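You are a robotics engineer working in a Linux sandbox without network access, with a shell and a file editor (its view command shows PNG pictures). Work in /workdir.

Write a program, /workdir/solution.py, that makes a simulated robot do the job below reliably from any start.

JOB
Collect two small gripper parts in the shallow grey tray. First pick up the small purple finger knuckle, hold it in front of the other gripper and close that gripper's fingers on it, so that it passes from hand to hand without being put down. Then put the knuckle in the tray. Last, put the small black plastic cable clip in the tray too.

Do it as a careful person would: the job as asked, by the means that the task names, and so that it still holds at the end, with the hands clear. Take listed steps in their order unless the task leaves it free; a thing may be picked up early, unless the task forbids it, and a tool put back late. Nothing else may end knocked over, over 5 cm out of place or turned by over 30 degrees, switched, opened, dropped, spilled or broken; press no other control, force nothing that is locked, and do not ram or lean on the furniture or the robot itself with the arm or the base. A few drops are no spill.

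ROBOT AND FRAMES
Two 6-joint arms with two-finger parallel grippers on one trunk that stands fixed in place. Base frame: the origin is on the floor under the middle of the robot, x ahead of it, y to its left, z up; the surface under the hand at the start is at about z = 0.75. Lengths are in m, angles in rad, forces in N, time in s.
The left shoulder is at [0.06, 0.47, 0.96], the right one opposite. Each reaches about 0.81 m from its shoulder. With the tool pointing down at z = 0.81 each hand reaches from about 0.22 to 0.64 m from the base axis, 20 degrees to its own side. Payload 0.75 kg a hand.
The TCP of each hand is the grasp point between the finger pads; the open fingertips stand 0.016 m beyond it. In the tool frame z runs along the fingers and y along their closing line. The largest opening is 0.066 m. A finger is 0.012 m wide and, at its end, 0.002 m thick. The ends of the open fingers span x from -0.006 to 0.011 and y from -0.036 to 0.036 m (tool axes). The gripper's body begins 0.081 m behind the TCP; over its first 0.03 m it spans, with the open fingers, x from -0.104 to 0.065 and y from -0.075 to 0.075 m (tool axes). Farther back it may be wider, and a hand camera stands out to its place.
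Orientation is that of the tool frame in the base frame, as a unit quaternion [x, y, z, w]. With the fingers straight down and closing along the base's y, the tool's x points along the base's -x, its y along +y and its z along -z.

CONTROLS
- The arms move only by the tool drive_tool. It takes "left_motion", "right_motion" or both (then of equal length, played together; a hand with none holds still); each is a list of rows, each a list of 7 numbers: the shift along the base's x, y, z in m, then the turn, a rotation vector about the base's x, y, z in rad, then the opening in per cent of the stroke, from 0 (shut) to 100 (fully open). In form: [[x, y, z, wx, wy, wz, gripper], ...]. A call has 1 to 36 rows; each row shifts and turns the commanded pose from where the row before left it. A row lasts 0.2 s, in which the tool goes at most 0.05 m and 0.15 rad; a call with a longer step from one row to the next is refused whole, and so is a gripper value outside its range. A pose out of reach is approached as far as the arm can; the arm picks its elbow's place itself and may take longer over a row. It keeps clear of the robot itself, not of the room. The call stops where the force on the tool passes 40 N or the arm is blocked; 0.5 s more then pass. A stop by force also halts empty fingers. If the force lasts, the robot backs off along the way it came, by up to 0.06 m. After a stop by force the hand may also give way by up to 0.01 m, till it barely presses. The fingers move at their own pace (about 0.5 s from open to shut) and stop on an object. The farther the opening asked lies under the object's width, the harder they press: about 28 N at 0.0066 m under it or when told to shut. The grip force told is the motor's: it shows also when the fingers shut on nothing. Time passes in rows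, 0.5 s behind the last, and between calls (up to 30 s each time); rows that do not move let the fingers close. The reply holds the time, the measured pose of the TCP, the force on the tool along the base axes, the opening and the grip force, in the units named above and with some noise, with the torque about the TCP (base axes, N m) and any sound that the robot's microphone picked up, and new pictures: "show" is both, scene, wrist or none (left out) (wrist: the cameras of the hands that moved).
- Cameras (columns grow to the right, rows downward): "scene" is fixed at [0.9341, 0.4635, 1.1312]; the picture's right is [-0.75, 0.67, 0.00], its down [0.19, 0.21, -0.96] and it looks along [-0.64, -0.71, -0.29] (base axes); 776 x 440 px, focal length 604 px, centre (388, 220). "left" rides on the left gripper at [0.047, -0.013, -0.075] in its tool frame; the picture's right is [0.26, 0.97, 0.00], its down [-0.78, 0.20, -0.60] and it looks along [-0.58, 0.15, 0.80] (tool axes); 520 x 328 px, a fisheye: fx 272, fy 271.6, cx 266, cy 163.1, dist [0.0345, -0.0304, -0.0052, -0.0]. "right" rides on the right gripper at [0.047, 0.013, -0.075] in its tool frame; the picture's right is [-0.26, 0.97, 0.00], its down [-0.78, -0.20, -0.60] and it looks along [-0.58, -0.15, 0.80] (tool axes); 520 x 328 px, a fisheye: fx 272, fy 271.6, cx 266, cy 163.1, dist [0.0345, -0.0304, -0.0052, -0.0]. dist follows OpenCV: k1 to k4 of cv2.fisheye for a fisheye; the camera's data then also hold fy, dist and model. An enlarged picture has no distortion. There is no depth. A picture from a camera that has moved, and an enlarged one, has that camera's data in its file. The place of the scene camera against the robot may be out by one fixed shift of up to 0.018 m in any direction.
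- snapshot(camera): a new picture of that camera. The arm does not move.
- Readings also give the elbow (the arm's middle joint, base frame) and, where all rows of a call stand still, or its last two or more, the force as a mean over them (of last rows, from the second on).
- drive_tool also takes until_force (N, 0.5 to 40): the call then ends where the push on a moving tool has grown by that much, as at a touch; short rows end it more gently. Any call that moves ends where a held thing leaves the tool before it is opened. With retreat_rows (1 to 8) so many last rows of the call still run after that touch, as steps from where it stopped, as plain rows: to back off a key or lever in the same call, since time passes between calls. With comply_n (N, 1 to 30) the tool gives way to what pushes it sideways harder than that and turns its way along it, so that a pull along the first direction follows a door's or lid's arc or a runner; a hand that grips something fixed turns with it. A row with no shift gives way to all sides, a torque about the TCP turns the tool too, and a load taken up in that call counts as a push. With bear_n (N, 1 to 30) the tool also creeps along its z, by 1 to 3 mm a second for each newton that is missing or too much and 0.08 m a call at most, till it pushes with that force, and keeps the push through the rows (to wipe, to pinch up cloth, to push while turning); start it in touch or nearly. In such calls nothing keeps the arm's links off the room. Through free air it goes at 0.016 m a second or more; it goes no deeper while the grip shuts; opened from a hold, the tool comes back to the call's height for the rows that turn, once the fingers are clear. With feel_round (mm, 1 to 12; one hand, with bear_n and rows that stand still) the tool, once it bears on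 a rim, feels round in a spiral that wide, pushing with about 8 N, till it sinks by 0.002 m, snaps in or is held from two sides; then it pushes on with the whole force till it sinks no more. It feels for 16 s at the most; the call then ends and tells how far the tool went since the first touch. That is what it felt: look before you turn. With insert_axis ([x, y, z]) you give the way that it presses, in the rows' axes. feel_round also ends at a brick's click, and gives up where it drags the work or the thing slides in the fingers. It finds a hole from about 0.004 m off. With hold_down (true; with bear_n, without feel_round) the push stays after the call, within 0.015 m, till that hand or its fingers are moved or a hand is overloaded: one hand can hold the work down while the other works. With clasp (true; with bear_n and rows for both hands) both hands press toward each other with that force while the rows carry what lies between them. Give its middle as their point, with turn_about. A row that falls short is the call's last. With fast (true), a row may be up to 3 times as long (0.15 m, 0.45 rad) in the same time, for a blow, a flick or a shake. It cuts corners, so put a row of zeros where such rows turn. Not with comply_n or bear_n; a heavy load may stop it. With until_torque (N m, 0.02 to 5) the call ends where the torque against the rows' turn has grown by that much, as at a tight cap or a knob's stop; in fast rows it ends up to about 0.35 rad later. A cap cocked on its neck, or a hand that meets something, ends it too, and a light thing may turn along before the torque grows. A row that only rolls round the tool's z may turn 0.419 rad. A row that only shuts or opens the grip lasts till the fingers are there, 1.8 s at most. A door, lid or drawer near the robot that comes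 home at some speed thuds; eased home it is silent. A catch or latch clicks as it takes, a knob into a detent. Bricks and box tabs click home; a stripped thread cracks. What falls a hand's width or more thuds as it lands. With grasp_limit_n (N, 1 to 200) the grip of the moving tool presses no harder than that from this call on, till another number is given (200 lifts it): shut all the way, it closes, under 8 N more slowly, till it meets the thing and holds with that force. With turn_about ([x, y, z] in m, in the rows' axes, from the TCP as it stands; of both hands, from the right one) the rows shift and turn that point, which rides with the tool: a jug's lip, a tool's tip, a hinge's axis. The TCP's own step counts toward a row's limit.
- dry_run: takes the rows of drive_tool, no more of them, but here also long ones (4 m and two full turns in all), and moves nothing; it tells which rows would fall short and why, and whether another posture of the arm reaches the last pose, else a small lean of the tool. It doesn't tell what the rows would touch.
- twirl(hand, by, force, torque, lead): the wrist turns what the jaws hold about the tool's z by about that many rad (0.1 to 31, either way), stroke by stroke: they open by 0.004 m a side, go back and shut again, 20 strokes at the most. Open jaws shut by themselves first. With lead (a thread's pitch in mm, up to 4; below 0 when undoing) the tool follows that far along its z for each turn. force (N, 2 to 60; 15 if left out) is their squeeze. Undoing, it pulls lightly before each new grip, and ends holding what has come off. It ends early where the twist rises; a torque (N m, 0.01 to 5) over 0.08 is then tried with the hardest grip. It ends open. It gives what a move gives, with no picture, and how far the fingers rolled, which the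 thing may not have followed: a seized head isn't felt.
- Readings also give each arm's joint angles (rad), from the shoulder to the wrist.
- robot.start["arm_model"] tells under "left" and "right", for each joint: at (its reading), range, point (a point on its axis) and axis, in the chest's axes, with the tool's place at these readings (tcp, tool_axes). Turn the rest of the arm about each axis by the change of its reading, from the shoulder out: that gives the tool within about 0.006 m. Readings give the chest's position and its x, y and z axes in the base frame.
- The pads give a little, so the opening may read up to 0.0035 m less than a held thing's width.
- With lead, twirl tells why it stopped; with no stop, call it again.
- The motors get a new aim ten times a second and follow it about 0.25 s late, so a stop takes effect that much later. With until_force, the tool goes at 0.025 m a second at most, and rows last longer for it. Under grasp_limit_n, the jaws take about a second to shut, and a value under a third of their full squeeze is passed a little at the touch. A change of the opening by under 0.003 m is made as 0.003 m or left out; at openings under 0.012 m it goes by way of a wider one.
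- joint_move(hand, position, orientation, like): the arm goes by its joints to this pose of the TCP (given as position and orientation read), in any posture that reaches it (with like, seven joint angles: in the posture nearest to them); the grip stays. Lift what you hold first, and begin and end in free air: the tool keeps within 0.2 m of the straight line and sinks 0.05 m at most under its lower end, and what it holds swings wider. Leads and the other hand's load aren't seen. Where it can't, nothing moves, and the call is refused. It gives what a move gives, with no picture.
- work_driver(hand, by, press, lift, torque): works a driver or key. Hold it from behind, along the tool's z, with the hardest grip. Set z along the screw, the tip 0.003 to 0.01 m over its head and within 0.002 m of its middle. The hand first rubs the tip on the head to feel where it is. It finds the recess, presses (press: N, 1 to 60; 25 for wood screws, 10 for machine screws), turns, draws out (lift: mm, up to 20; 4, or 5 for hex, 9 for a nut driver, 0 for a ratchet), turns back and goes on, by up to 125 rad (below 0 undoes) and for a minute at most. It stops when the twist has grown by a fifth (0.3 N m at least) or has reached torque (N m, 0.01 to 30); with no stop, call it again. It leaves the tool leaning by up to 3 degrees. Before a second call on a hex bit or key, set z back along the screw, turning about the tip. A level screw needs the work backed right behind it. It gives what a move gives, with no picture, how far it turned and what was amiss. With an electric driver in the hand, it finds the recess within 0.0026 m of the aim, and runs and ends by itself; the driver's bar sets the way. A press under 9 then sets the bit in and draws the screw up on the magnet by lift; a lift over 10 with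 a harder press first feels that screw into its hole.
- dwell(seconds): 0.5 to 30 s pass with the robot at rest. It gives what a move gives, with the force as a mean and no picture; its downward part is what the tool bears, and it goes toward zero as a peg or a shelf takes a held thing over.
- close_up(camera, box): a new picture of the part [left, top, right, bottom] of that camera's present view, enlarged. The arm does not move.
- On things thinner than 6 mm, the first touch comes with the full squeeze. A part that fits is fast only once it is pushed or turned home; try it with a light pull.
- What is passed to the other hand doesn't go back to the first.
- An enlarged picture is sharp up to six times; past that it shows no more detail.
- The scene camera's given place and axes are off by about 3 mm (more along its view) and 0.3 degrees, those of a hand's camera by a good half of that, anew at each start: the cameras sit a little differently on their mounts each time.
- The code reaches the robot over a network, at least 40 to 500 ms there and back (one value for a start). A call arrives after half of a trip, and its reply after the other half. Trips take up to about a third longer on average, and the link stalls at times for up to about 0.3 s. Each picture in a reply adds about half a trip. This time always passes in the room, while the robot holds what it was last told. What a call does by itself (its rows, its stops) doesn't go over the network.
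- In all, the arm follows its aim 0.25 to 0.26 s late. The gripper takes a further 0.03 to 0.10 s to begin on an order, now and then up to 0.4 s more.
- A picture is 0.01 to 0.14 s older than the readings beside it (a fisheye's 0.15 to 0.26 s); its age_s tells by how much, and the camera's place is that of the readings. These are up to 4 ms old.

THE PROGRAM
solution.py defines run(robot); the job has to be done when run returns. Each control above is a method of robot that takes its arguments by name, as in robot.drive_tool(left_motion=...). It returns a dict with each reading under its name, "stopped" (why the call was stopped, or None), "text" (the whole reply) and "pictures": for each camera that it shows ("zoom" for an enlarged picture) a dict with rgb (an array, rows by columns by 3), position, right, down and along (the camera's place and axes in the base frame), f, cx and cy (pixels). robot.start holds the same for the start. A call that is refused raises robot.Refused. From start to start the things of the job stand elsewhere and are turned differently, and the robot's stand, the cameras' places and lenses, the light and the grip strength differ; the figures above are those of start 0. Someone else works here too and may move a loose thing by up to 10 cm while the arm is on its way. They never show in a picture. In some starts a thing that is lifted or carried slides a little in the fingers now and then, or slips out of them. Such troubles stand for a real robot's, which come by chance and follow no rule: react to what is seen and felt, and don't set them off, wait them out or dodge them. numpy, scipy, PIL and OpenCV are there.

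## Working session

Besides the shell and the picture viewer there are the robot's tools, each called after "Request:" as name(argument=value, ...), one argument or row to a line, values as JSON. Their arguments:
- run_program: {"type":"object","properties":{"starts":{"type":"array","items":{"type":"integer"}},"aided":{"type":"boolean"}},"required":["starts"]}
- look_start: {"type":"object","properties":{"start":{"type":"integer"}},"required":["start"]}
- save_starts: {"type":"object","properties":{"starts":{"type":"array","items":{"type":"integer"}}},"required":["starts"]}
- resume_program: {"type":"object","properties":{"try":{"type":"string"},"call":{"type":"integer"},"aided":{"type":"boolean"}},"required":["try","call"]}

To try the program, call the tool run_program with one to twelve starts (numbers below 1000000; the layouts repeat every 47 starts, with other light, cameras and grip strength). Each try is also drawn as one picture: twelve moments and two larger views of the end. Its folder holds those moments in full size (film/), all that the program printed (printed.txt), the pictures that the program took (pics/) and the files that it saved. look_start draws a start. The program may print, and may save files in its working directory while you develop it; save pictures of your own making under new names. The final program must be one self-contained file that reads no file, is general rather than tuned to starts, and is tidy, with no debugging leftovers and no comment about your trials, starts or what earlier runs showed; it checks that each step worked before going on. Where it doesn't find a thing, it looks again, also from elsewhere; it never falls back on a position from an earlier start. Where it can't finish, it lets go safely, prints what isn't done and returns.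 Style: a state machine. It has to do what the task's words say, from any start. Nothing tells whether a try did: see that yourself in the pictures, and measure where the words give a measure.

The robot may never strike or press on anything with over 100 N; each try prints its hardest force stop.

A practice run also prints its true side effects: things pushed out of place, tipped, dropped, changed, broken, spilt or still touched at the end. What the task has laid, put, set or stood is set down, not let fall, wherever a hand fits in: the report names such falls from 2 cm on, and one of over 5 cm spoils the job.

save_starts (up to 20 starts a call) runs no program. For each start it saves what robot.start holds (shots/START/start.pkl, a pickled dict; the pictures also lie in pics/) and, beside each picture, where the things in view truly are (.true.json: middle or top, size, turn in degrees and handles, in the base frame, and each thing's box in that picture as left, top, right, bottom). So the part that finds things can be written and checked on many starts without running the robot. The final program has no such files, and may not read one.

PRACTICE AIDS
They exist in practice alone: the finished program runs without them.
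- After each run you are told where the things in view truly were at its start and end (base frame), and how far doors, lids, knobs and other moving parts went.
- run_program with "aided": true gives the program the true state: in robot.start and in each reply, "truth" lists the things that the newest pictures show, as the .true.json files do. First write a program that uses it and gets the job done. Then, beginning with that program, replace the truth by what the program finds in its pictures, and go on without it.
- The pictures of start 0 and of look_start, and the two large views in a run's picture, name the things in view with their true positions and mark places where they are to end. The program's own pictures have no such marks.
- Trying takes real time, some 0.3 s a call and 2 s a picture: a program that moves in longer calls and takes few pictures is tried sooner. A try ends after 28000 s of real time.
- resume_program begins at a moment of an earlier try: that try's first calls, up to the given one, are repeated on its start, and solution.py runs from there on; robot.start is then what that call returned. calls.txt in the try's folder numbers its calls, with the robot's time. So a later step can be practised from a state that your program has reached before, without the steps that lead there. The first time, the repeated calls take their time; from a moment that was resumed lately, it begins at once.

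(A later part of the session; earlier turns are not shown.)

```bash
cd /workdir; cat dev/src/3_arm.py
```

```text
# ------------------------------------------------------------------------------------------- arms

UPPER_ARM, FOREARM, HAND = np.hypot(0.0595, 0.3), 0.3, 0.1998
ELBOW_OFFSET = np.arctan2(0.0595, 0.3)
FRICTION = np.array([2.2, 0, 6, 3, 4, 2.5]) * 1e-3  # How far each joint trails its aim (rad),
FRICTION_BY_REACH = np.array([0, 0.047, 0, 0, 0, 0])  # and how much farther per metre of reach.
STRETCH = 0.583  # With the wrist farther from the shoulder, friction reads as a great force.
FULL_GAP = 0.066
DECK_X, DECK_Z = 0.2, 0.832  # The front and the top of the slab that carries the arms.
BODY = np.array([  # The hand's outermost points, from the fingertips: cameras, rail and wrist.
    (x, side * y, z) for side in (1, -1) for x, y, z in (
        (0.062, 0.03, -0.094), (-0.107, 0.025, -0.097), (-0.118, 0.025, -0.155),
        (0.02, 0.075, -0.097), (-0.02, 0.075, -0.097), (0.04, 0.04, -0.25), (-0.04, 0.04, -0.25))])
TOO_HARD = 40  # No pose is used that costs more than this.


class Arm:
    """One arm. Its poses are those of the point midway between the fingertips."""

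    def __init__(self, robot, side, readings):
        self.robot, self.side, self.readings = robot, side, readings
        self.outward = 1 if side == "left" else -1
        self.shoulder = np.array([0.06, 0.47 * self.outward, 0.96])
        self.tips = shift(3.1 * MM, 0, 16.2 * MM)
        self.calibrated = False
        self.gap = FULL_GAP
        self.held = None  # A Sighting of what the fingers hold, from the fingertips.
        self.blocked = False

    @property
    def tool(self):
        axes = Rotation.from_quat(self.readings[f"{self.side}_orientation"]).as_matrix()
        return make_pose(self.readings[f"{self.side}_position"], axes)

    @property
    def pose(self):
        return self.tool @ self.tips

    @property
    def width(self):
        return self.readings[f"{self.side}_gripper_width"]

    @property
    def shut_on_nothing(self):
        return self.width < 4 * MM

    @property
    def swung_out(self):
        """Whether the arm points to its own end of the bench, where tall tools stand."""
        return self.outward * self.joints_at(self.pose)[0] > -25 * DEG

    def pose_at(self, joints):
        waist, shoulder, elbow, twist, pitch, roll = np.moveaxis(joints, -1, 0)
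        return (shift(*self.shoulder) @ turn("z", waist) @ turn("y", shoulder + ELBOW_OFFSET) @ shift(z=UPPER_ARM)
                @ turn("y", elbow - ELBOW_OFFSET) @ shift(z=FOREARM)
                @ turn("z", twist) @ turn("y", pitch) @ turn("z", roll) @ shift(z=HAND) @ self.tips)

    def wrist_at(self, pose):
        return place_of(pose @ inverse(self.tips) @ shift(z=-HAND)) - self.shoulder

    def joints_at(self, pose):
        wrist = self.wrist_at(pose)
        x, y, z = np.moveaxis(wrist, -1, 0)
        cosine = (length(wrist) ** 2 - UPPER_ARM ** 2 - FOREARM ** 2) / (2 * UPPER_ARM * FOREARM)
        waist, bend = np.arctan2(y, x), np.arccos(np.clip(cosine, -1, 1))
        lean = (np.arctan2(np.hypot(x, y), z)
                - np.arctan2(FOREARM * np.sin(bend), UPPER_ARM + FOREARM * np.cos(bend)))
        rest = turn("y", -lean - bend) @ turn("z", -waist) @ pose
        return np.stack([waist, lean - ELBOW_OFFSET, bend + ELBOW_OFFSET,
                         np.arctan2(rest[..., 1, 2], rest[..., 0, 2]),
                         np.arccos(np.clip(rest[..., 2, 2], -1, 1)),
                         np.arctan2(rest[..., 2, 1], -rest[..., 2, 0])], -1)

    def strain(self, pose):
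        """The cost of a pose for being near the ends of the joints' ranges, the bench or the robot."""
        _, shoulder, elbow, twist, pitch, roll = np.moveaxis(self.joints_at(pose), -1, 0)
        stretch = length(self.wrist_at(pose))
        body = transform(pose, BODY)
        floor = np.where(body[..., 0] < DECK_X, DECK_Z, TABLE_Z)
        return (excess(stretch, 0.56, 0.012) + excess(stretch, STRETCH, 0.001)
                + excess(shoulder, 1.12, 0.04) + excess(shoulder, 1.18, 0.005) + excess(elbow, 2.7, 0.05)
                + excess(abs(twist), 2.7, 0.06) + excess(abs(pitch - 1.2), 0.75, 0.04)
                + excess(abs(roll), 2.7, 0.06) + lack(body[..., 2] - floor, 0.035, 0.005).max(-1))

    def leaning(self, point, lean):
        """The hand at the point, with its fingers pointing down and away from the shoulder."""
        away = point - self.shoulder
        return (shift(*np.moveaxis(point, -1, 0)) @ turn("z", np.arctan2(away[..., 1], away[..., 0]))
                @ turn("y", -lean) @ DOWN)

    def overlooking(self, point, distance):
        """The most upright easy pose in which the hand's camera sees the point past the fingers."""
        leans = degrees(0, 45, 5)
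        poses = self.leaning(point, leans) @ shift(0.35 * distance, 0, -distance)
        return cheapest(self.strain(poses) + leans / (10 * DEG), poses)[1]

    def drawn_in(self, pose):
        """The pose, moved level toward the shoulder if the arm would be stretched too far."""
        x, y, z = self.wrist_at(pose)
        share = min(np.sqrt(STRETCH ** 2 - z ** 2) / np.hypot(x, y) - 1, 0)
        return shift(share * x, share * y) @ pose

    def above(self, pose, height):
        return self.drawn_in(shift(z=height) @ pose) if height > 0 else pose

    def is_near(self, pose, distance, angle):
        return (length(place_of(pose) - place_of(self.pose)) < distance
                and length(turn_between(self.pose, pose)) < angle)

    def headroom(self, pose):
        """How far the hand and what it holds stay above everything low on the bench."""
        ends = self.held_points() if self.held else np.zeros((1, 3))
        points = transform(pose, np.vstack([BODY, ends, np.zeros(3)]))
        return np.min(points[..., 2] - np.where(points[..., 0] < DECK_X, DECK_Z + 0.02, CLUTTER_Z), axis=-1)

    def held_points(self):
        return transform(self.held.pose, self.held.shape.points)

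    def play(self, steps):
        """Run rows of shifts and turns, and check that nothing stopped them or was lost."""
        opening = 100 * min(self.gap / FULL_GAP, 1.0)
        parts = 1 + np.maximum(length(steps[:, :3]) / 0.048, length(steps[:, 3:]) / 0.145).astype(int)
        rows = [[*map(float, step), float(opening)] for step in np.repeat(steps / parts[:, None], parts, 0)]
        for first in range(0, len(rows), 36):
            reply = self.robot.drive_tool(**{f"{self.side}_motion": rows[first:first + 36]})
            self.readings.update(reply)
            if self.held and self.shut_on_nothing:
                self.held = None
                raise Setback(f"the part has slipped from the {self.side} hand")
            if reply["stopped"]:
                self.blocked = True
                raise Setback(f"the {self.side} arm was stopped: {reply['stopped']}")

    def grip(self, gap):
        self.gap = gap
        self.play(np.zeros((3, 6)))

    def follow(self, path, pace):
        """Run along a path of joint angles, starting and ending gently and aiming ahead of friction."""
        poses = self.pose_at(path)
        effort = np.max([length(np.diff(place_of(poses), axis=0)) / pace,
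                         length(turn_between(poses[:-1], poses[1:])) / 0.1,
                         abs(np.diff(path, axis=0)).max(axis=1) / 0.14], axis=0)
        effort = np.r_[0, np.cumsum(effort + 1e-9)]
        count = int(np.ceil(effort[-1])) + 2
        speed = np.minimum(np.minimum(np.arange(count), np.arange(count)[::-1]) + 1, 3)
        timed = interp1d(effort, path, axis=0)(effort[-1] * (np.cumsum(speed) / speed.sum()))
        padded = np.vstack([path[0], path[0], timed, path[-1]])
        heading = padded[3:] - padded[:-3]
        reach = length(self.wrist_at(self.pose_at(timed))[:, :2])
        lead = (FRICTION + np.outer(reach, FRICTION_BY_REACH)) * np.sign(heading) * (abs(heading) > 1.2e-3)
        aims = self.pose_at(np.vstack([path[0], timed + lead, path[-1] + lead[-1], path[-1]])) @ inverse(self.tips)
        self.play(np.c_[np.diff(place_of(aims), axis=0), turn_between(aims[:-1], aims[1:])])

    def line(self, start, goal):
        shares = np.linspace(0, 1, 12)[:, None]
        poses = shift(*(place_of(start) + shares * (place_of(goal) - place_of(start))).T)
        poses[:, :3, :3] = Rotation.from_rotvec(shares * turn_between(start, goal)).as_matrix() @ axes_of(start)
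        return self.joints_at(poses)

    def move(self, goal, tolerance=1.5 * MM, pace=0.015):
        """Go straight to a pose nearby, and make up for falling short."""
        for _ in range(3):
            self.follow(self.line(self.pose, goal), pace)
            if length(place_of(goal) - place_of(self.pose)) < tolerance:
                break

    def travel(self, goal):
        """Go to any pose by the joints, high enough to pass over the things on the bench."""
        start = self.pose
        above_start, above_goal = (self.above(pose, -self.headroom(pose)) for pose in (start, goal))
        shares = np.linspace(0, 1, 60)
        first, last = self.joints_at(above_start), self.joints_at(above_goal)
        level = first + shares[:, None] * (last - first)
        for lift in np.arange(0, 0.5, 0.02):
            arc = level - lift * np.outer(np.sin(np.pi * shares), [0, 1, 0, 0, 0, 0])
            if self.headroom(self.pose_at(arc)).min() > -3 * MM:
                break
        self.follow(np.vstack([self.line(start, above_start), arc, self.line(above_goal, goal)]), 0.028)
        if length(place_of(goal) - place_of(self.pose)) > 6 * MM:
            self.move(goal, 6 * MM)

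    def lift(self, height):
        self.move(self.above(self.pose, height), 0.02, 0.01)

    def back_off(self, distance):
        self.move(self.drawn_in(self.pose @ shift(z=-distance)), 0.02)

    def tucked(self, heading, reach):
        return self.leaning(self.shoulder + [reach * np.cos(heading), reach * np.sin(heading), 0.02], 0.0)

    def park(self):
        """Go aside, near the shoulder. Where something may be in the way, draw in before swinging."""
        if self.blocked or self.swung_out:
            self.blocked = False
            self.travel(self.tucked(self.joints_at(self.pose)[0], 0.24))
        goal = self.tucked(-30 * DEG * self.outward, 0.278)
        if length(place_of(goal) - place_of(self.pose)) > 0.02:
            self.travel(goal)


# ------------------------------------------------------------------------------------------ plans

PLAY = 14 * MM  # The fingers are opened this much wider than what they take or let go of.
LOOK_BACK = shift(0.018, 0, -0.075)  # From a grip to where the hand's camera has a good view of it.


def open_fingers(shape):
    """Points all over the ends of the fingers, as they are opened for a part of this shape."""
    pieces = [piece for height in range(6, 37, 6) for piece in finger_pieces(shape.size[1] + PLAY, height * MM)]
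    return np.unique(joined(pieces), axis=0)


def room_in_tray(points, taken, inside=True):
    """How far sets of points, given from the tray, stay from its walls and from the spots taken."""
    flat, low = points[..., :2], points[..., 2] < TRAY_RIM + 6 * MM
    to_wall = np.min(TRAY_INSIDE - abs(flat), -1) if inside else np.max(abs(flat) - TRAY.size[:2] / 2, -1)
    to_taken = np.min([np.ones_like(to_wall)] + [length(flat - spot[:2]) for spot in taken], axis=0)
    return np.where(low, to_wall, 1).min(axis=-1), np.where(low, to_taken, 1).min(axis=-1)


def plan_grip(arm, sighting, tray, taken=(), for_hand_over=False):
    """The cost and the pose, from the part, of the best grip; it leans only as far as it has to."""
    shape = sighting.shape
    along, lean, tip, yaw, roll = combinations(
        shape.grips, degrees(-55, 55, 5), degrees(-20, 20, 4), degrees(-24, 24, 8), (0, np.pi))
    height = 1.5 * MM + 4.9 * MM * abs(np.sin(lean)) + (shape.size[1] + PLAY + 2 * MM) / 2 * abs(np.sin(tip))
    ahead = max(3 * MM, 15 * MM - shape.size[2]) * np.sin(lean)  # Leaning fingers reach past a low part.
    grips = (shift(along) @ turn("z", yaw) @ shift(-ahead, 0, height)
             @ turn("y", lean) @ turn("x", tip) @ DOWN @ turn("z", roll))
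    poses = sighting.pose @ grips
    from_tray = inverse(tray.on_table().pose) @ sighting.on_table().pose
    inside = np.all(abs(place_of(from_tray)[:2]) < TRAY_INSIDE)
    fingers = transform(shift(z=inside * TRAY_FLOOR) @ from_tray @ grips, open_fingers(shape))
    to_wall, to_taken = room_in_tray(fingers, taken, inside)
    cost = (arm.strain(poses) + (lean / 0.35) ** 2 + (tip / 0.11) ** 2 + (yaw / 0.18) ** 2
            + excess(height, shape.size[2] / 2 + MM, MM)
            + lack(to_wall, 3 * MM, 1.5 * MM) + lack(to_taken, 20 * MM, 1.5 * MM)
            + 0.25 * abs(arm.joints_at(poses)[:, 5] - arm.joints_at(arm.pose)[5]))
    if for_hand_over:
        cost += lack(lean * np.sign(along), 0, DEG)
    return cheapest(cost, grips)


def finger_profile():
    """Points round a finger's end, as seen along the closing line."""
    corners = finger_pieces(0, 0.02)[0][[4, 0, 2, 6]] * [1, 0, 1]
    return np.vstack([np.linspace(first, last, 12) for first, last in zip(corners, corners[1:])])


def plan_hand_over(giver, receiver, best_heading):
    """The cost, the giver's pose, and the receiver's grip from the knuckle.

    The knuckle is held upright by its lower boss. The receiver takes the upper one from the other
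    side, with its fingers closing the same way and its camera above, looking down on the knuckle.
    """
    held = giver.held
    giver_tips = inverse(held.pose)
    upright = shift(*held.shape.middle) @ turn("z", np.pi if giver_tips[0, 3] > 0 else 0.0)

    slant, along, depth = combinations(degrees(130, 170, 10), [9 * MM, 11 * MM], [4 * MM, 2 * MM])
    grips = upright @ shift(along) @ turn("y", slant) @ DOWN @ shift(z=depth)
    profile = finger_profile()
    apart = transform(grips, profile)[:, :, None] - transform(giver_tips, profile)
    room = length(apart[..., [0, 2]]).min(axis=(1, 2))
    grip_cost = (((slant - 150 * DEG) / 0.2) ** 2 + excess(along, 9 * MM, 1.5 * MM)
                 + lack(depth, 4 * MM, 1.5 * MM) + lack(room, 7 * MM, 0.8 * MM))

    choice, x, z, heading, tilt = combinations(np.arange(len(grips)), (0.4, 0.44), (0.88, 0.91, 0.94, 0.98),
                                               degrees(-40, 40, 10), degrees(-10, 40, 10))
    knuckle = (shift(x, 0, z) @ turn("z", heading - giver.outward * np.pi / 2) @ turn("y", tilt - np.pi / 2)
               @ inverse(upright))
    giving, taking = knuckle @ giver_tips, knuckle @ grips[choice]
    cost = (grip_cost[choice] + giver.strain(giving) + receiver.strain(taking)
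            + receiver.strain(taking @ LOOK_BACK)
            + lack(giver.headroom(giving), 0, 0.01) + lack(receiver.headroom(taking), 0, 0.01)
            + ((heading - best_heading) / 0.6) ** 2 + (tilt / 0.3) ** 2 + (z - 0.88) / 0.05 + (0.44 - x) / 0.1)
    return cheapest(cost, giving, grips[choice])


def lowest_on(surface_z, poses, points):
    """The poses, raised or lowered till the lowest of the hand's points is at the surface."""
    return shift(z=surface_z - transform(poses, points)[..., 2].min(axis=-1)) @ poses


def plan_place(arm, tray, held, taken=()):
    """The cost and the pose, from the tray, where the held part rests on its floor.

    It keeps clear of the spots taken; the first part leaves an easy spot for the next.
    """
    spots = grid(np.arange(-48, 49, 8), np.arange(-24, 25, 8), 0) * MM
    spot, lean, roll = combinations(np.arange(len(spots)), degrees(0, 55, 5), degrees(-60, 60, 30))
    points = np.vstack([transform(held.pose, held.shape.points[::4]), open_fingers(held.shape)])
    poses = inverse(tray.pose) @ arm.leaning(transform(tray.pose, spots[spot]), lean) @ turn("z", roll)
    poses = shift(*(spots[spot] - transform(poses, held.middle)[:, 0]).T) @ poses
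    poses = lowest_on(TRAY_FLOOR + 3 * MM, poses, points)

    to_wall, to_taken = room_in_tray(transform(poses, points), taken)
    slope = np.arccos(np.minimum(abs((poses @ held.pose)[:, 2, 2]), 1))
    cost = (arm.strain(tray.pose @ poses) + (slope / 0.35) ** 2 + excess(lean, 20 * DEG, 0.15) + (roll / 0.8) ** 2
            + lack(to_wall, 20 * MM, 4 * MM) + lack(to_taken, 34 * MM, 3 * MM))
    crowding = lack(length(spots[:, None] - spots), 0.052, 0.004)
    for_next = np.min(crowding + cost.reshape(len(spots), -1).min(axis=1), axis=1)[spot]
    return cheapest(cost if taken else cost + 1.2 * for_next, cost, poses)[1:]
```

```bash
cd /workdir; ls runs/025_start4743 runs/025_start4743/pics | head -80; cat runs/025_start4743/printed.txt; cat runs/025_start4743/log.txt 2>/dev/null | tail -60
```

```text
runs/025_start4743:
calls.txt
film
film.png
joints.pkl
log.txt
pics
printed.txt
rec.pkl
sheet0.jpg
sheet1.jpg
solution.py

runs/025_start4743/pics:
000_left.json
000_left.png
000_right.json
000_right.png
000_scene.json
000_scene.png
001_zoom.json
001_zoom.png
002_zoom.json
002_zoom.png
003_scene.json
003_scene.png
004_scene.json
004_scene.png
005_zoom.json
005_zoom.png
010_zoom.json
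010_zoom.png
015_zoom.json
015_zoom.png
020_zoom.json
020_zoom.png
024_zoom.json
024_zoom.png
029_zoom.json
029_zoom.png
033_zoom.json
033_zoom.png
037_zoom.json
037_zoom.png
041_zoom.json
041_zoom.png
044_zoom.json
044_zoom.png
056_zoom.json
056_zoom.png
057_right.json
057_right.png
061_right.json
061_right.png
063_right.json
063_right.png
075_right.json
075_right.png
076_scene.json
076_scene.png
077_zoom.json
077_zoom.png
078_zoom.json
078_zoom.png
082_zoom.json
082_zoom.png
084_zoom.json
084_zoom.png
089_scene.json
089_scene.png
090_zoom.json
090_zoom.png
091_zoom.json
091_zoom.png
094_zoom.json
094_zoom.png
100_right.json
100_right.png
101_scene.json
101_scene.png
pick_clip: the cable clip is no longer where it was
pick_clip: the right hand cannot get at the cable clip
pick_clip: the right hand cannot get at the cable clip
pick_clip: the right hand cannot get at the cable clip
pick_clip: the right hand cannot get at the cable clip
pick_clip: the right hand cannot get at the cable clip
pick_clip: the right hand cannot get at the cable clip
Not done: putting the cable clip in the tray
163.3   right travel [473.4  54.1 789.7] tilt 50 err [2.2 0.7 1.7] 0.2deg n 1 F [ 6.1  4.7 -5.2]
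163.3   see 28 recognise cable clip m0.87 [507.1 114.2 751.6] tilt 2 yaw 69 sh12 (0.2s)
163.3 !! pick_clip the right hand cannot get at the cable clip
163.3 STATE recover
163.3 STATE pick_clip
163.3  DO lies_in_tray cable clip
171.6   right move [ 561.5 -204.5  898.9] tilt 10 err [-0.9  4.2 -1.1] 4.5deg n 3 F [-8.7 -3.9  0.2]
171.6   right travel [ 561.5 -204.5  898.9] tilt 10 err [-0.9  4.2 -1.1] 4.5deg n 3 F [-8.7 -3.9  0.2]
171.6   see 29 recognise_tray  m1.00 [ 632.7 -183.1  766.7] tilt 1 yaw 21 sh99 (0.1s)
171.6   see 30 recognise_tray  m1.00 [ 625.2 -170.   758.6] tilt 1 yaw 19 sh99 (0.1s)
171.6     False {'knuckle': array([21.2, -2.9, 10.5])}
171.6   see 31 recognise cable clip NONE (0.5s)
171.6   see 32 recognise cable clip m0.86 [508.2 120.  748.3] tilt 1 yaw 67 sh12 (0.2s)
196.3   right move [470.1  69.9 785.8] tilt 56 err [-0.1 -0.1 -0.9] 0.5deg n 2 F [ 0.3 -1.1 -1.4]
196.3   right travel [470.1  69.9 785.8] tilt 56 err [-0.1 -0.1 -0.9] 0.5deg n 2 F [ 0.3 -1.1 -1.4]
196.3   see 33 recognise cable clip m0.86 [508.2 112.9 751.1] tilt 3 yaw 68 sh12 (0.2s)
196.3 !! pick_clip the right hand cannot get at the cable clip
196.3 STATE recover
196.3 STATE pick_clip
196.3  DO lies_in_tray cable clip
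205.9   right move [ 547.5 -211.6  926.6] tilt 10 err [-1.2  0.7  1.8] 0.3deg n 1 F [-0.9 -0.3 -1.5]
205.9   right travel [ 547.5 -211.6  926.6] tilt 10 err [-1.2  0.7  1.8] 0.3deg n 1 F [-0.9 -0.3 -1.5]
205.9   see 34 recognise_tray  m1.00 [ 637.4 -180.7  767.7] tilt 1 yaw 21 sh99 (0.1s)
205.9   see 35 recognise_tray  m1.00 [ 625.  -169.9  758.5] tilt 1 yaw 19 sh99 (0.1s)
205.9     False {'knuckle': array([21.2, -2.9, 10.5])}
205.9   see 36 recognise cable clip NONE (0.5s)
205.9   see 37 recognise cable clip m0.86 [508.1 120.1 748.2] tilt 1 yaw 67 sh12 (0.2s)
220.2   right move [470.1  70.  785.8] tilt 56 err [-0.5  2.1  1.2] 0.4deg n 2 F [ 5.6  8.6 -2. ]
220.2   right travel [470.1  70.  785.8] tilt 56 err [-0.5  2.1  1.2] 0.4deg n 2 F [ 5.6  8.6 -2. ]
220.2   see 38 recognise cable clip m0.86 [508.  113.2 751. ] tilt 3 yaw 68 sh12 (0.1s)
220.2 !! pick_clip the right hand cannot get at the cable clip
220.2 STATE recover
220.2 STATE pick_clip
220.2  DO lies_in_tray cable clip
227.7   right travel [ 574.8 -196.9  871.1] tilt 10 err [ 2.9  1.8 -0.7] 0.5deg n 1 F [ 0.1  0.7 -2.9]
227.7   see 39 recognise_tray  m0.97 [ 636.3 -180.7  768.7] tilt 1 yaw 21 sh99 (0.1s)
227.7   see 40 recognise_tray  m1.00 [ 625.  -169.9  758.4] tilt 1 yaw 19 sh99 (0.1s)
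227.7     False {'knuckle': array([21.2, -2.9, 10.5])}
227.7   see 41 recognise cable clip NONE (0.0s)
227.7   see 42 recognise cable clip m0.88 [504.4 105.9 754.3] tilt 1 yaw 68 sh12 (0.2s)
235.8   right travel [474.   54.2 789.7] tilt 50 err [ 0.  -4.4 -0.1] 0.2deg n 1 F [-3.9 -3.6  1.1]
235.8   see 43 recognise cable clip m0.86 [510.6 113.  752.6] tilt 2 yaw 69 sh12 (0.2s)
235.8 !! pick_clip the right hand cannot get at the cable clip
235.8 STATE recover
235.8 STATE pick_clip
235.8  DO lies_in_tray cable clip
242.8   right move [ 561.  -204.2  898.9] tilt 10 err [-0.1  0.7 -0.1] 0.2deg n 1 F [ 3.4  2.3 -0.5]
242.8   right travel [ 561.  -204.2  898.9] tilt 10 err [-0.1  0.7 -0.1] 0.2deg n 1 F [ 3.4  2.3 -0.5]
242.8   see 44 recognise_tray  m1.00 [ 636.4 -180.9  768.2] tilt 1 yaw 21 sh99 (0.1s)
242.8   see 45 recognise_tray  m1.00 [ 625.3 -170.   758.6] tilt 1 yaw 19 sh99 (0.1s)
242.8     False {'knuckle': array([21.2, -2.9, 10.5])}
242.8   see 46 recognise cable clip NONE (0.5s)
242.8   see 47 recognise cable clip m0.86 [508.3 119.9 748.3] tilt 1 yaw 67 sh12 (0.1s)
255.3   right move [470.2  69.8 785.8] tilt 56 err [-3.   0.2 -1.9] 0.5deg n 1 F [ 0.1 -2.7 -2. ]
255.3   right travel [470.2  69.8 785.8] tilt 56 err [-3.   0.2 -1.9] 0.5deg n 1 F [ 0.1 -2.7 -2. ]
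255.3   see 48 recognise cable clip m0.86 [508.1 113.3 750.9] tilt 3 yaw 68 sh12 (0.1s)
255.3 !! pick_clip the right hand cannot get at the cable clip
255.3 STATE give_up
265.4   right move [ 300.8 -331.   980. ] tilt 0 err [-1.3 -1.   0.9] 0.1deg n 1 F [1.2 0.3 0. ]
265.4   right travel [ 300.8 -331.   980. ] tilt 0 err [-1.3 -1.   0.9] 0.1deg n 1 F [1.2 0.3 0. ]
```

View /workdir/runs/025_start4743/film.png

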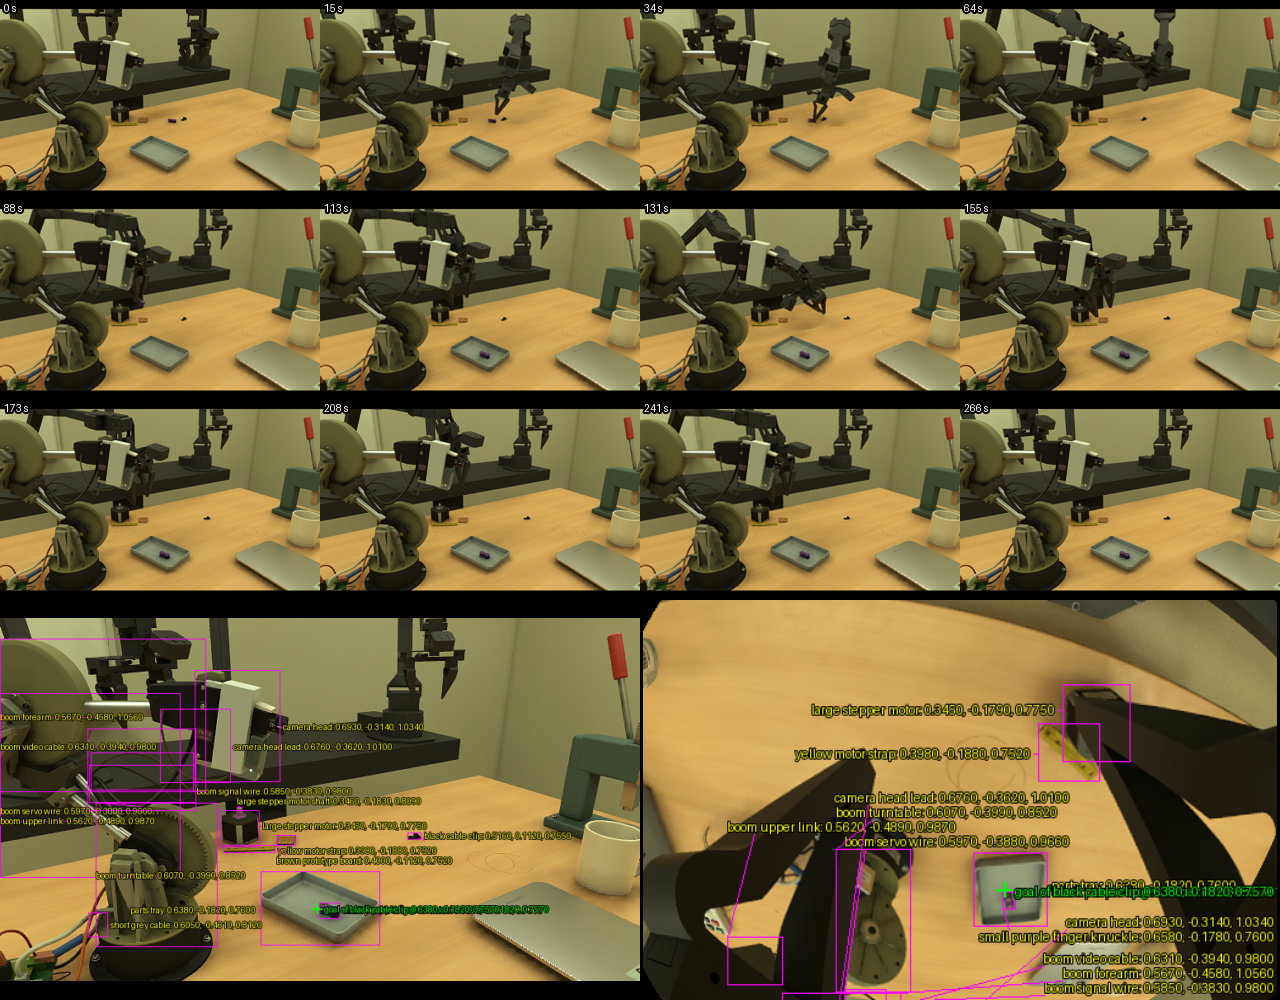

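```bash
cd /workdir; cat dev/src/1_geometry.py; cat dev/src/2_vision.py
```

```text
"""Pass the purple knuckle from hand to hand, then put it and the black cable clip in the grey tray.

Poses are 4x4 matrices in the base frame (m, rad). The arms' readings are some millimetres and
degrees off, so every approach is steered by the hand's own camera: the outline of the thing in
the picture is matched with a model of its shape, which tells where it lies from the fingertips.
"""
from collections import Counter
from dataclasses import dataclass, replace
from enum import Enum
from functools import cached_property

import cv2
import numpy as np
from scipy.interpolate import interp1d
from scipy.ndimage import binary_fill_holes, gaussian_filter1d, map_coordinates
from scipy.spatial.transform import Rotation

MM = 0.001
DEG = np.pi / 180
TABLE_Z = 0.75
CLUTTER_Z = 0.82  # Travelling hands stay above the low things on the bench.


class Setback(Exception):
    """A step has not worked."""


# ------------------------------------------------------------------------------------------ poses


def shift(x=0.0, y=0.0, z=0.0):
    offset = np.stack(np.broadcast_arrays(x, y, z), -1)
    pose = np.tile(np.eye(4), offset.shape[:-1] + (1, 1))
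    pose[..., :3, 3] = offset
    return pose


def turn(axis, angle):
    i, j = {"x": (1, 2), "y": (2, 0), "z": (0, 1)}[axis]
    pose = np.tile(np.eye(4), np.shape(angle) + (1, 1))
    pose[..., i, i] = pose[..., j, j] = np.cos(angle)
    pose[..., j, i] = np.sin(angle)
    pose[..., i, j] = -np.sin(angle)
    return pose


def make_pose(position, axes):
    pose = shift(*position)
    pose[:3, :3] = axes
    return pose


def place_of(pose):
    return pose[..., :3, 3]


def axes_of(pose):
    return pose[..., :3, :3]


def inverse(pose):
    return np.linalg.inv(pose)


def transform(pose, points):
    return np.atleast_2d(points) @ np.swapaxes(axes_of(pose), -1, -2) + pose[..., None, :3, 3]


def turn_between(first, second):
    """The rotation vector, in the base's axes, that turns one pose's axes into the other's."""
    return Rotation.from_matrix(axes_of(second) @ np.swapaxes(axes_of(first), -1, -2)).as_rotvec()


def length(vector):
    return np.linalg.norm(vector, axis=-1)


def joined(vectors):
    return np.vstack([np.empty((0, 3)), *vectors])


def combinations(*choices):
    return [values.ravel() for values in np.meshgrid(*choices, indexing="ij")]


def grid(xs, ys, z):
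    return np.column_stack(combinations(xs, ys, [z]))


def degrees(first, last, step):
    return np.arange(first, last + 1, step) * DEG


def excess(value, limit, scale):
    """A cost that is zero up to the limit and one at a scale's distance beyond it."""
    return (np.maximum(value - limit, 0) / scale) ** 2


def lack(value, limit, scale):
    """A cost that is zero down to the limit and one at a scale's distance under it."""
    return excess(limit, value, scale)


def cheapest(cost, *choices):
    """The lowest cost, and the choices that go with it."""
    best = np.argmin(cost)
    return (cost[best], *(choice[best] for choice in choices))


DOWN = turn("y", np.pi)


# ----------------------------------------------------------------------------------------- shapes


def rounded_block(x, half_length, half_width, radius, bottom, top, bevel=0.0):
    """The corner points of a convex block with rounded upright edges, from sizes in mm."""
    angles = np.concatenate([np.linspace(k, k + 1, 8 if radius else 1) for k in range(4)]) * np.pi / 2
    corners = np.repeat([(1, 1), (-1, 1), (-1, -1), (1, -1)], len(angles) // 4, axis=0)
    half = np.array([half_length, half_width])
    ring = corners * (half - radius) + radius * np.c_[np.cos(angles), np.sin(angles)]
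    inset = ring * (1 - bevel / half)
    layers = (inset, bottom), (ring, bottom + bevel), (ring, top - bevel), (inset, top)
    points = np.vstack([np.c_[layer + [x, 0], np.full(len(layer), z)] for layer, z in layers])
    return np.unique(points, axis=0) * MM


@dataclass
class Shape:
    """A thing as it lies: the origin is on the surface under it, x along its length, z up."""

    pieces: list  # Convex sets of points.
    grips: tuple = ()  # The x of the places where it can be gripped across y.

    def __post_init__(self):
        self.points = np.vstack(self.pieces)
        self.size = np.ptp(self.points, axis=0)
        self.middle = np.array([0, 0, self.points[:, 2].max() - self.size[2] / 2])

    def tipped(self, rotation):
        points = transform(rotation, self.points)
        low, high = points.min(0), points.max(0)
        settle = shift(0, -(low[1] + high[1]) / 2, -low[2]) @ rotation
        return Shape([transform(settle, piece) for piece in self.pieces], self.grips)


def knuckle_shapes():
    """Two round bosses, one of them forked, joined by a waist: lying flat, and on its side."""
    pieces = [rounded_block(-9, 7, 7, 7, 0, 12, 0.5), rounded_block(-4.5, 4.5, 4.8, 0, 0, 12, 0.5)]
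    for prong in (0, 3.3), (8.7, 12):
        pieces += [rounded_block(9, 7, 7, 7, *prong, 0.5), rounded_block(0, 9, 4.8, 0, *prong, 0.5)]
    flat = Shape(pieces, (-9 * MM, 9 * MM))
    return [flat, flat.tipped(turn("x", 90 * DEG))]


def clip_shapes():
    """A plate with a tube across it: on the plate, on either side, and on its back."""
    tube = rounded_block(5, 4.5, 4.5, 4.5, -6, 6, 0.6)[:, [0, 2, 1]] + [0, 0, 5.1 * MM]
    flat = Shape([rounded_block(0, 13, 6, 3.6, 0, 3, 0.6), tube], (5 * MM,))
    tumbles = turn("x", 90 * DEG), turn("x", -90 * DEG), turn("y", -21 * DEG) @ turn("x", np.pi)
    return [flat] + [flat.tipped(rotation) for rotation in tumbles]


def finger_pieces(gap, height=28 * MM):
    """The ends of both fingers; the origin is midway between their tips, the axes are the tool's."""
    return [
        np.array([(x, side * (gap / 2 + y), -back)
                  for back in (0, height)
                  for x in (-4.9 * MM - 0.34 * back, 4.9 * MM + 0.19 * back)
                  for y in (0.09 * back, 1.8 * MM + 0.48 * back)])
        for side in (1, -1)
    ]


TRAY = Shape([rounded_block(0, 74.3, 49.3, 9.5, 19, 20)])  # The rim alone: the walls look like wood.
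TRAY_INSIDE = np.array([72, 47]) * MM
TRAY_FLOOR, TRAY_RIM = 4.5 * MM, 20 * MM


@dataclass
class Sighting:
    shape: Shape
    pose: np.ndarray
    match: float = 0.0  # From 0 to 1: how well the shape explains the outline seen.

    @property
    def middle(self):
        return transform(self.pose, self.shape.middle)[0]

    def on_table(self):
        """The same thing, level and at the table's height."""
        x, y, _ = place_of(self.pose)
        yaw = np.arctan2(self.pose[1, 0], self.pose[0, 0])
        return replace(self, pose=shift(x, y, TABLE_Z) @ turn("z", yaw))


# --------------------------------------------------------------------------------------- pictures

WOOD = np.array([195, 150, 80], np.float32)  # Pictures are balanced to give the bench this colour.


class Lens:
    """A pinhole or fisheye camera at one place."""

    def __init__(self, picture, pose=None):
        left, _, right = np.linalg.svd(np.c_[picture["right"], picture["down"], picture["along"]])
        self.pose = make_pose(picture["position"], left @ right) if pose is None else pose
        self.origin = place_of(self.pose)
        self.focal = np.array([picture["f"], picture.get("fy", picture["f"])])
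        self.centre = np.array([picture["cx"], picture["cy"]])
        self.distortion = picture["dist"] if picture.get("model") == "fisheye" else None
        self.size = np.array(picture["rgb"].shape[1::-1])

    def stretch(self, angle):
        return 1 + sum(k * angle ** (2 * n + 2) for n, k in enumerate(self.distortion))

    def pixels(self, points):
        local = transform(inverse(self.pose), points)
        across = np.maximum(length(local[:, :2]), 1e-9)
        angle = np.minimum(np.arctan2(across, local[:, 2]), 80 * DEG)
        radius = np.tan(angle) if self.distortion is None else angle * self.stretch(angle)
        return self.centre + self.focal * local[:, :2] * (radius / across)[:, None]

    def rays(self, pixels):
        flat = (np.atleast_2d(pixels) - self.centre) / self.focal
        radius = np.maximum(length(flat), 1e-9)
        angle = np.arctan(radius)
        if self.distortion is not None:
            for _ in range(8):
                angle = radius / self.stretch(angle)
        return np.c_[flat * (np.sin(angle) / radius)[:, None], np.cos(angle)] @ axes_of(self.pose).T

    def at_height(self, pixel, z):
        ray = self.rays(pixel)[0]
        return self.origin + ray * (z - self.origin[2]) / min(ray[2], -1e-3)

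    def shows(self, pixels, margin=0):
        return np.all((pixels >= margin) & (pixels < self.size - margin), axis=-1)

    def pixel_size(self, point):
        return length(point - self.origin) / self.focal[0]

    def silhouette(self, pieces, pose):
        mask = np.zeros(self.size[::-1], np.uint8)
        for piece in pieces:
            corners = transform(pose, piece)
            corners = np.vstack([corners, (corners + np.roll(corners, len(corners) // 2, 0)) / 2])
            cv2.fillConvexPoly(mask, cv2.convexHull(self.pixels(corners).astype(np.int32)), 1)
        return mask > 0


class View(Lens):
    """A picture with balanced colours; `hidden` marks where the hand's own fingers are."""

    def __init__(self, picture, gain):
        super().__init__(picture)
        blur = 0.6 if self.focal[0] < 750 else 1.1
        self.rgb = cv2.GaussianBlur(picture["rgb"].astype(np.float32), (0, 0), blur) * gain
        self.red, self.green, self.blue = cv2.split(self.rgb)
        self.hidden = np.zeros(self.red.shape, bool)

    def sample(self, image, pixels):
        """The image's values at the pixels, and zero outside it."""
        column, row = np.clip(pixels, 0, self.size - 1).astype(int).T
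        return image[row, column] * self.shows(pixels)

    def purple(self):
        return (self.red + self.blue) / 2 - self.green > 0.06 * (self.green + 20)

    def black(self):
        """Dark and without colour, unlike a shadow on wood."""
        light = np.percentile(self.green, 80)
        dark = (3 * self.red - 2 * self.blue < 0.74 * light) & (self.green < 0.36 * light)
        tinted = cv2.blur(np.minimum(self.red, self.blue) - self.green, (3, 3)) > 4
        return dark & ~grow(tinted, 3)

    @cached_property
    def brownness(self):
        """About 0.1 inside the tray, 0.3 on its outer walls and 0.7 on wood, in light or shade."""
        return ((self.red - self.blue) / (self.red + self.blue + 1)
                + 2 * (self.red - self.green) / (self.red + self.green + 1))

    def grey(self, limit=0.25):
        return (self.brownness > -0.2) & (self.brownness < limit) & (self.green > 35)

    def wood(self):
        return (self.brownness > 0.55) & (self.red > 60)


def colour_gain(picture):
    """The gains that give the bench its standard colour in this camera's pictures."""
    view = View(picture, 1)
    pixels = view.pixels(grid(np.linspace(0.3, 0.7, 40), np.linspace(-0.4, 0.4, 60), TABLE_Z))
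    column, row = pixels[view.shows(pixels)].astype(int).T
    colours = view.rgb[row, column] if len(row) > 100 else view.rgb.reshape(-1, 3)
    warmth = colours[:, 0] - colours[:, 2]
    return WOOD / np.median(colours[warmth >= 0.6 * np.percentile(warmth, 90)], axis=0)


def grow(mask, radius):
    size = 2 * int(np.ceil(radius)) + 1
    return cv2.dilate(mask.astype(np.uint8), cv2.getStructuringElement(cv2.MORPH_ELLIPSE, (size, size))) > 0


def blobs(mask, smallest):
    """The outlines of the connected parts of a mask that have at least the given area."""
    for contour in cv2.findContours(mask.astype(np.uint8), cv2.RETR_EXTERNAL, cv2.CHAIN_APPROX_NONE)[0]:
        if cv2.contourArea(contour) >= smallest:
            yield contour[:, 0]


def filled(contour, view):
    return cv2.fillPoly(np.zeros(view.red.shape, np.uint8), [contour], 1) > 0


def edge_rays(view, contour, background=None, channels=None, count=240):
    """Rays through the edges along a contour, where it borders on the given background."""
    points = gaussian_filter1d(contour.astype(float), 1.5, axis=0, mode="wrap")
    along = np.roll(points, -2, 0) - np.roll(points, 2, 0)
    outward = np.c_[-along[:, 1], along[:, 0]] / np.maximum(length(along), 1e-6)[:, None]
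    keep = view.shows(points, 3) & ~view.sample(view.hidden, points + 3 * outward)
    if background is not None:
        keep &= view.sample(background, points + 4 * outward)
    chosen = np.flatnonzero(keep)[:: 1 + keep.sum() // count]
    points, outward = points[chosen], outward[chosen]

    steps = np.linspace(-1, 1, 17) * (2.5 if view.focal[0] < 750 else 5)
    column, row = np.moveaxis(points[:, None] + steps[:, None] * outward[:, None], -1, 0)
    profiles = np.array([map_coordinates(channel, [row, column], order=1, mode="nearest")
                         for channel in channels or (view.red, view.green, view.blue)])
    change = np.sum(np.diff(profiles) ** 2, axis=0)
    change = np.maximum(change - 0.4 * change.max(axis=1, keepdims=True), 1e-9)
    offset = change @ (steps[1:] + steps[:-1]) / 2 / change.sum(axis=1)
    return view.rays(points + offset[:, None] * outward + 0.5)


# ------------------------------------------------------------------------------- matching outlines

LYING = np.array([0.05, 0.05, 0.02, 0.06, 0.06, 1.0])  # How far a guess may be off: shift and turn.
HELD = np.array([0.02, 0.02, 0.02, 0.15, 0.15, 0.15])
STANDING = np.array([0.05, 0.05, 0.008, 0.05, 0.05, 1.0])
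FINGERS = np.array([3 * MM, 3 * MM, 3 * MM, 1e-4, 1e-4, 1e-4])


def outline_gaps(shape, pose, origin, rays):
    """By how much each ray misses the shape's outline (m), and how that changes with the pose."""
    forward = transform(pose, shape.middle)[0] - origin
    distance = length(forward)
    forward /= distance
    sideways = np.cross(forward, np.eye(3)[np.argmin(abs(forward))])
    sideways /= length(sideways)
    frame = np.array([sideways, np.cross(forward, sideways), forward])

    def flatten(local):
        return distance * local[:, :2] / np.maximum(local[:, 2:], 0.05 * length(local)[:, None])

    seen = flatten(rays @ frame.T)
    gaps, normals, touches = np.full(len(rays), np.inf), np.zeros((len(rays), 2)), np.ones((len(rays), 3))
    for piece in shape.pieces:
        local = (transform(pose, piece) - origin) @ frame.T
        flat = flatten(local)
        first = cv2.convexHull((flat / MM).astype(np.float32), returnPoints=False)[:, 0]
        edges = np.roll(flat[first], -1, 0) - flat[first]
        sizes = np.maximum(length(edges), 1e-12)
        outward = np.c_[edges[:, 1], -edges[:, 0]] / sizes[:, None]
        beyond = seen @ outward.T - np.sum(outward * flat[first], axis=1)
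        beyond[:, sizes < 1e-7] = -np.inf
        nearer = beyond.max(axis=1) < gaps
        edge = beyond.argmax(axis=1)[nearer]
        share = np.sum((seen[nearer] - flat[first[edge]]) * edges[edge], axis=1) / sizes[edge] ** 2
        share = np.clip(share, 0, 1)[:, None]
        gaps[nearer], normals[nearer] = beyond.max(axis=1)[nearer], outward[edge]
        touches[nearer] = (1 - share) * local[first[edge]] + share * local[np.roll(first, -1)[edge]]

    depth = np.maximum(touches[:, 2:], 0.01)
    push = distance * np.c_[normals, -np.sum(normals * touches[:, :2] / depth, axis=1)] / depth @ frame
    return gaps, -np.c_[push, np.cross(touches @ frame + origin - place_of(pose), push)]


def fit_outline(view, rays, guess, slack, rounds=24):
    """Shift and turn the guess till its outline follows the rays, heedless of stray ones."""
    shape, pose = guess.shape, guess.pose
    noise = max(0.7 * view.pixel_size(guess.middle), 0.12 * MM)
    scales = np.geomspace(max(shape.size[0] / 8, noise), noise, rounds - rounds // 6)
    damping = 1 / np.repeat([shape.size[0] / 3, 0.3], 3) ** 2
    for scale in np.r_[scales, [noise] * (rounds // 6)]:
        gaps, slopes = outline_gaps(shape, pose, view.origin, rays)
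        weighted = slopes.T * (1 + (gaps / scale) ** 2) ** -1.5 / (3 * scale) ** 2
        drift = np.r_[place_of(pose) - place_of(guess.pose), turn_between(guess.pose, pose)]
        step = -np.linalg.solve(weighted @ slopes + np.diag(slack ** -2 + damping),
                                weighted @ gaps + drift / slack ** 2)
        pose = make_pose(place_of(pose) + step[:3], Rotation.from_rotvec(step[3:]).as_matrix() @ axes_of(pose))
    gaps, _ = outline_gaps(shape, pose, view.origin, rays)
    return Sighting(shape, pose, float(np.mean(1 / (1 + (gaps / (2.5 * noise)) ** 2))))


def overlap(view, mask, sighting):
    """How much of the mask and the sighting's silhouette coincide, from 0 to 1."""
    model = view.silhouette(sighting.shape.pieces, sighting.pose) & ~view.hidden
    return np.sum(model & mask) / max(np.sum(model | mask), 1)


def on_bench(point):
    return 0.19 < point[0] < 0.78 and abs(point[1]) < 0.55


# ---------------------------------------------------------------------------------- finding things


@dataclass
class Part:
    name: str
    shapes: list  # The ways that it can lie.
    colour: object  # The method of View that marks its pixels.
    contrast: float = 0.0  # The tray's floor is at least so many times brighter than the part.

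    def contours(self, view, point):
        """Outlines of this part's colour, and of about the size that it would have at the point."""
        size = self.shapes[0].size / view.pixel_size(point)
        mask = binary_fill_holes(self.colour(view) | view.hidden) & ~view.hidden
        return [contour for contour in blobs(mask, 0.3 * size[1] * size[2])
                if np.ptp(contour, axis=0).max() < 2 * size[0] and view.shows(contour, 1).all()]

    def candidates(self, view, surface_z=TABLE_Z, contrast=0.0):
        """Places on a level surface that show this part's colour and size, the likeliest first."""
        found = []
        for contour in blobs(self.colour(view) & ~view.hidden, 4):
            point = view.at_height(contour.mean(axis=0), surface_z + 6 * MM)
            if not on_bench(point):
                continue
            size = self.shapes[0].size / view.pixel_size(point)
            oddness = abs(np.log((cv2.contourArea(contour) + len(contour) / 2) / (0.6 * size[0] * size[1])))
            if oddness < 1.5 and np.ptp(contour, axis=0).max() < 2 * size[0]:
                blob = filled(contour, view)
                fringe, around = (view.green[grow(blob, 2 + width) & ~grow(blob, 2)] for width in (1, size[1] / 2))
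                bare = np.mean(around > 70)
                if bare > 0.5 and np.percentile(fringe, 40) >= contrast * np.median(view.green[blob]):
                    found.append((oddness + 4 * (1 - bare), point))
        return [point for _, point in sorted(found, key=lambda entry: entry[0])]

    def spot_in(self, view, tray):
        """Where the part lies from the tray, or None. A sharp edge tells it from shade in a corner."""
        points = self.candidates(view, tray.pose[2, 3] + TRAY_FLOOR, self.contrast)
        spots = transform(inverse(tray.pose), joined(points))
        return next((spot for spot in spots if np.all(abs(spot[:2]) < TRAY_INSIDE)), None)

    def recognise(self, view, point):
        """The part lying near the point in an enlarged picture, in whichever way, or None."""
        best = None
        for contour in self.contours(view, point)[:4]:
            rays = edge_rays(view, contour)
            if len(rays) < 30:
                continue
            middle = view.at_height(contour.mean(axis=0), point[2])
            for shape in self.shapes:
                guesses = shift(*(middle - shape.middle)) @ turn("z", degrees(0, 315, 45))
                rough = [fit_outline(view, rays[::3], Sighting(shape, pose), LYING, 10) for pose in guesses]
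                for start in sorted(rough, key=lambda fit: -fit.match)[:4]:
                    level = start.on_table().pose @ shift(z=start.pose[2, 3] - TABLE_Z)
                    fit = fit_outline(view, rays, Sighting(shape, level), LYING)
                    fit.match *= overlap(view, filled(contour, view), fit)
                    if abs(fit.pose[2, 3] - TABLE_Z) < 0.04 and (best is None or fit.match > best.match + 0.02):
                        best = fit
                if best and best.match > 0.8:
                    return best
        return best if best and best.match > 0.55 else None

    def follow(self, view, expected, slack):
        """The part lying about as expected in an enlarged picture, or None."""
        contours = self.contours(view, expected.middle)
        if not contours:
            return None
        pixel = view.pixels(expected.middle)[0]
        contour = min(contours, key=lambda contour: length(contour.mean(axis=0) - pixel) / len(contour))
        rays = edge_rays(view, contour)
        if len(rays) < 30:
            return None
        centred = view.origin + view.rays(contour.mean(axis=0))[0] * length(expected.middle - view.origin)
        fits = [fit_outline(view, rays, replace(expected, pose=shift(*offset) @ expected.pose), slack)
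                for offset in (np.zeros(3), centred - expected.middle)]
        best = max(fits, key=lambda fit: fit.match)
        return best if best.match > 0.45 and overlap(view, filled(contour, view), best) > 0.5 else None


KNUCKLE = Part("knuckle", knuckle_shapes(), View.purple)
CLIP = Part("cable clip", clip_shapes(), View.black, 2.1)


def tray_guess(view):
    """The place and turn on the bench where a grey rectangle on wood matches best."""
    cell = 6 * MM
    xs, ys = np.arange(0.15, 0.9, cell), np.arange(-0.6, 0.6, cell)
    pixels = view.pixels(grid(xs, ys, TABLE_Z + TRAY_RIM))
    evidence = view.sample(view.grey().astype(np.float32) - view.wood(), pixels).reshape(len(xs), -1)
    offsets = np.stack(np.meshgrid(*[np.arange(-20, 21) * cell] * 2, indexing="ij"), -1)
    yaws, scores = degrees(0, 170, 10), []
    for yaw in yaws:
        outside = np.max(abs(offsets @ turn("z", yaw)[:2, :2]) - TRAY.size[:2] / 2, axis=-1)
        inner, rim = outside < 0, (outside > 8 * MM) & (outside < 28 * MM)
        pattern = inner / inner.sum() - rim / rim.sum()
        scores.append(cv2.filter2D(evidence, -1, pattern, borderType=cv2.BORDER_CONSTANT))
    scores = np.array(scores) * (xs < 0.75)[:, None]
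    yaw, row, column = np.unravel_index(scores.argmax(), scores.shape)
    return Sighting(TRAY, shift(xs[row], ys[column], TABLE_Z) @ turn("z", yaws[yaw]))


def rim_evidence(view, grey, tray):
    """The share of the rim that the picture confirms, less twice the share that it contradicts."""
    angles = degrees(0, 357, 3)
    around = np.c_[np.cos(angles), np.sin(angles), np.zeros(len(angles))]
    around = around[np.min(abs(around[:, :2]), axis=1) < 0.64]
    rim = around / np.max(abs(around), axis=1, keepdims=True) * TRAY.size / 2 + TRAY.middle
    pixels = view.pixels(transform(tray.pose, rim))
    inward = view.pixels(transform(tray.pose, rim * [0.97, 0.97, 1])) - pixels
    inward *= 3.5 / np.maximum(length(inward), 1e-9)[:, None]
    inside, outside = pixels + inward, pixels - inward
    free = view.sample(~view.hidden, inside) & view.sample(~view.hidden, outside)
    confirmed = view.sample(grey, inside) & ~view.sample(grey, outside)
    contradicted = view.sample(view.wood() & (view.red > 120), inside) | view.sample(grey, outside)
    return np.mean(free & confirmed) - 2 * np.mean(free & contradicted)


def fit_tray(view, guess):
    """The tray's rim, fitted to the edge of the grey patch at the guess; None without such a patch."""
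    patch = view.silhouette(TRAY.pieces, guess.pose) & view.grey() & ~view.hidden
    if patch.sum() < 300:
        return None
    level = np.median(view.brownness[patch])
    grey = view.grey(level + 0.1) & ~view.hidden
    near = grey & grow(patch, 0.03 / view.pixel_size(guess.middle))
    beyond = ~grey & (view.red > 60) & ~grow(view.purple(), 6)
    rays = joined(edge_rays(view, contour, beyond, [np.clip(view.brownness, level, level + 0.25)])
                  for contour in blobs(near, 60) if np.any(patch & filled(contour, view)))
    if len(rays) < 60:
        return None
    fit = fit_outline(view, rays, guess, STANDING)
    return replace(fit, match=rim_evidence(view, grey, fit))


def recognise_tray(view, expected=None):
    """The tray in a whole picture, or None. Where it is expected, less of it needs to show."""
    fits = []
    for guess in filter(None, (expected, tray_guess(view))):
        fit = fit_tray(view, guess)
        if not fit or not on_bench(fit.middle) or abs(fit.pose[2, 3] - TABLE_Z) > 0.035:
            continue
        unmoved = expected is not None and length(fit.middle - expected.middle) < 0.035
        if expected is not None and fit.pose[:3, 0] @ expected.pose[:3, 0] < 0:
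            fit.pose = fit.pose @ turn("z", np.pi)
        if fit.match > (0.24 if unmoved else 0.6):
            fits.append(fit)
    return max(fits, key=lambda fit: fit.match, default=None)


def find_fingers(view, expected, gap):
    """The true pose of the fingertips in an enlarged picture from their hand, or None."""
    shape = Shape(finger_pieces(gap))
    view.hidden[:] = False
    dark = view.red < 0.45 * np.percentile(view.red, 85)
    bright = view.red > 0.55 * np.percentile(view.red, 85)
    rays = joined(edge_rays(view, contour, bright, count=5000) for contour in blobs(dark, 500))
    tips = transform(expected, [(0, gap / 2, 0), (0, -gap / 2, 0)]) - view.origin
    near = [rays[rays @ tip / length(tip) > np.cos(0.13)][::3] for tip in tips]
    if min(map(len, near)) < 35:
        return None
    fit = fit_outline(view, np.vstack(near), Sighting(shape, expected), FINGERS)
    return fit if fit.match > 0.7 else None
```

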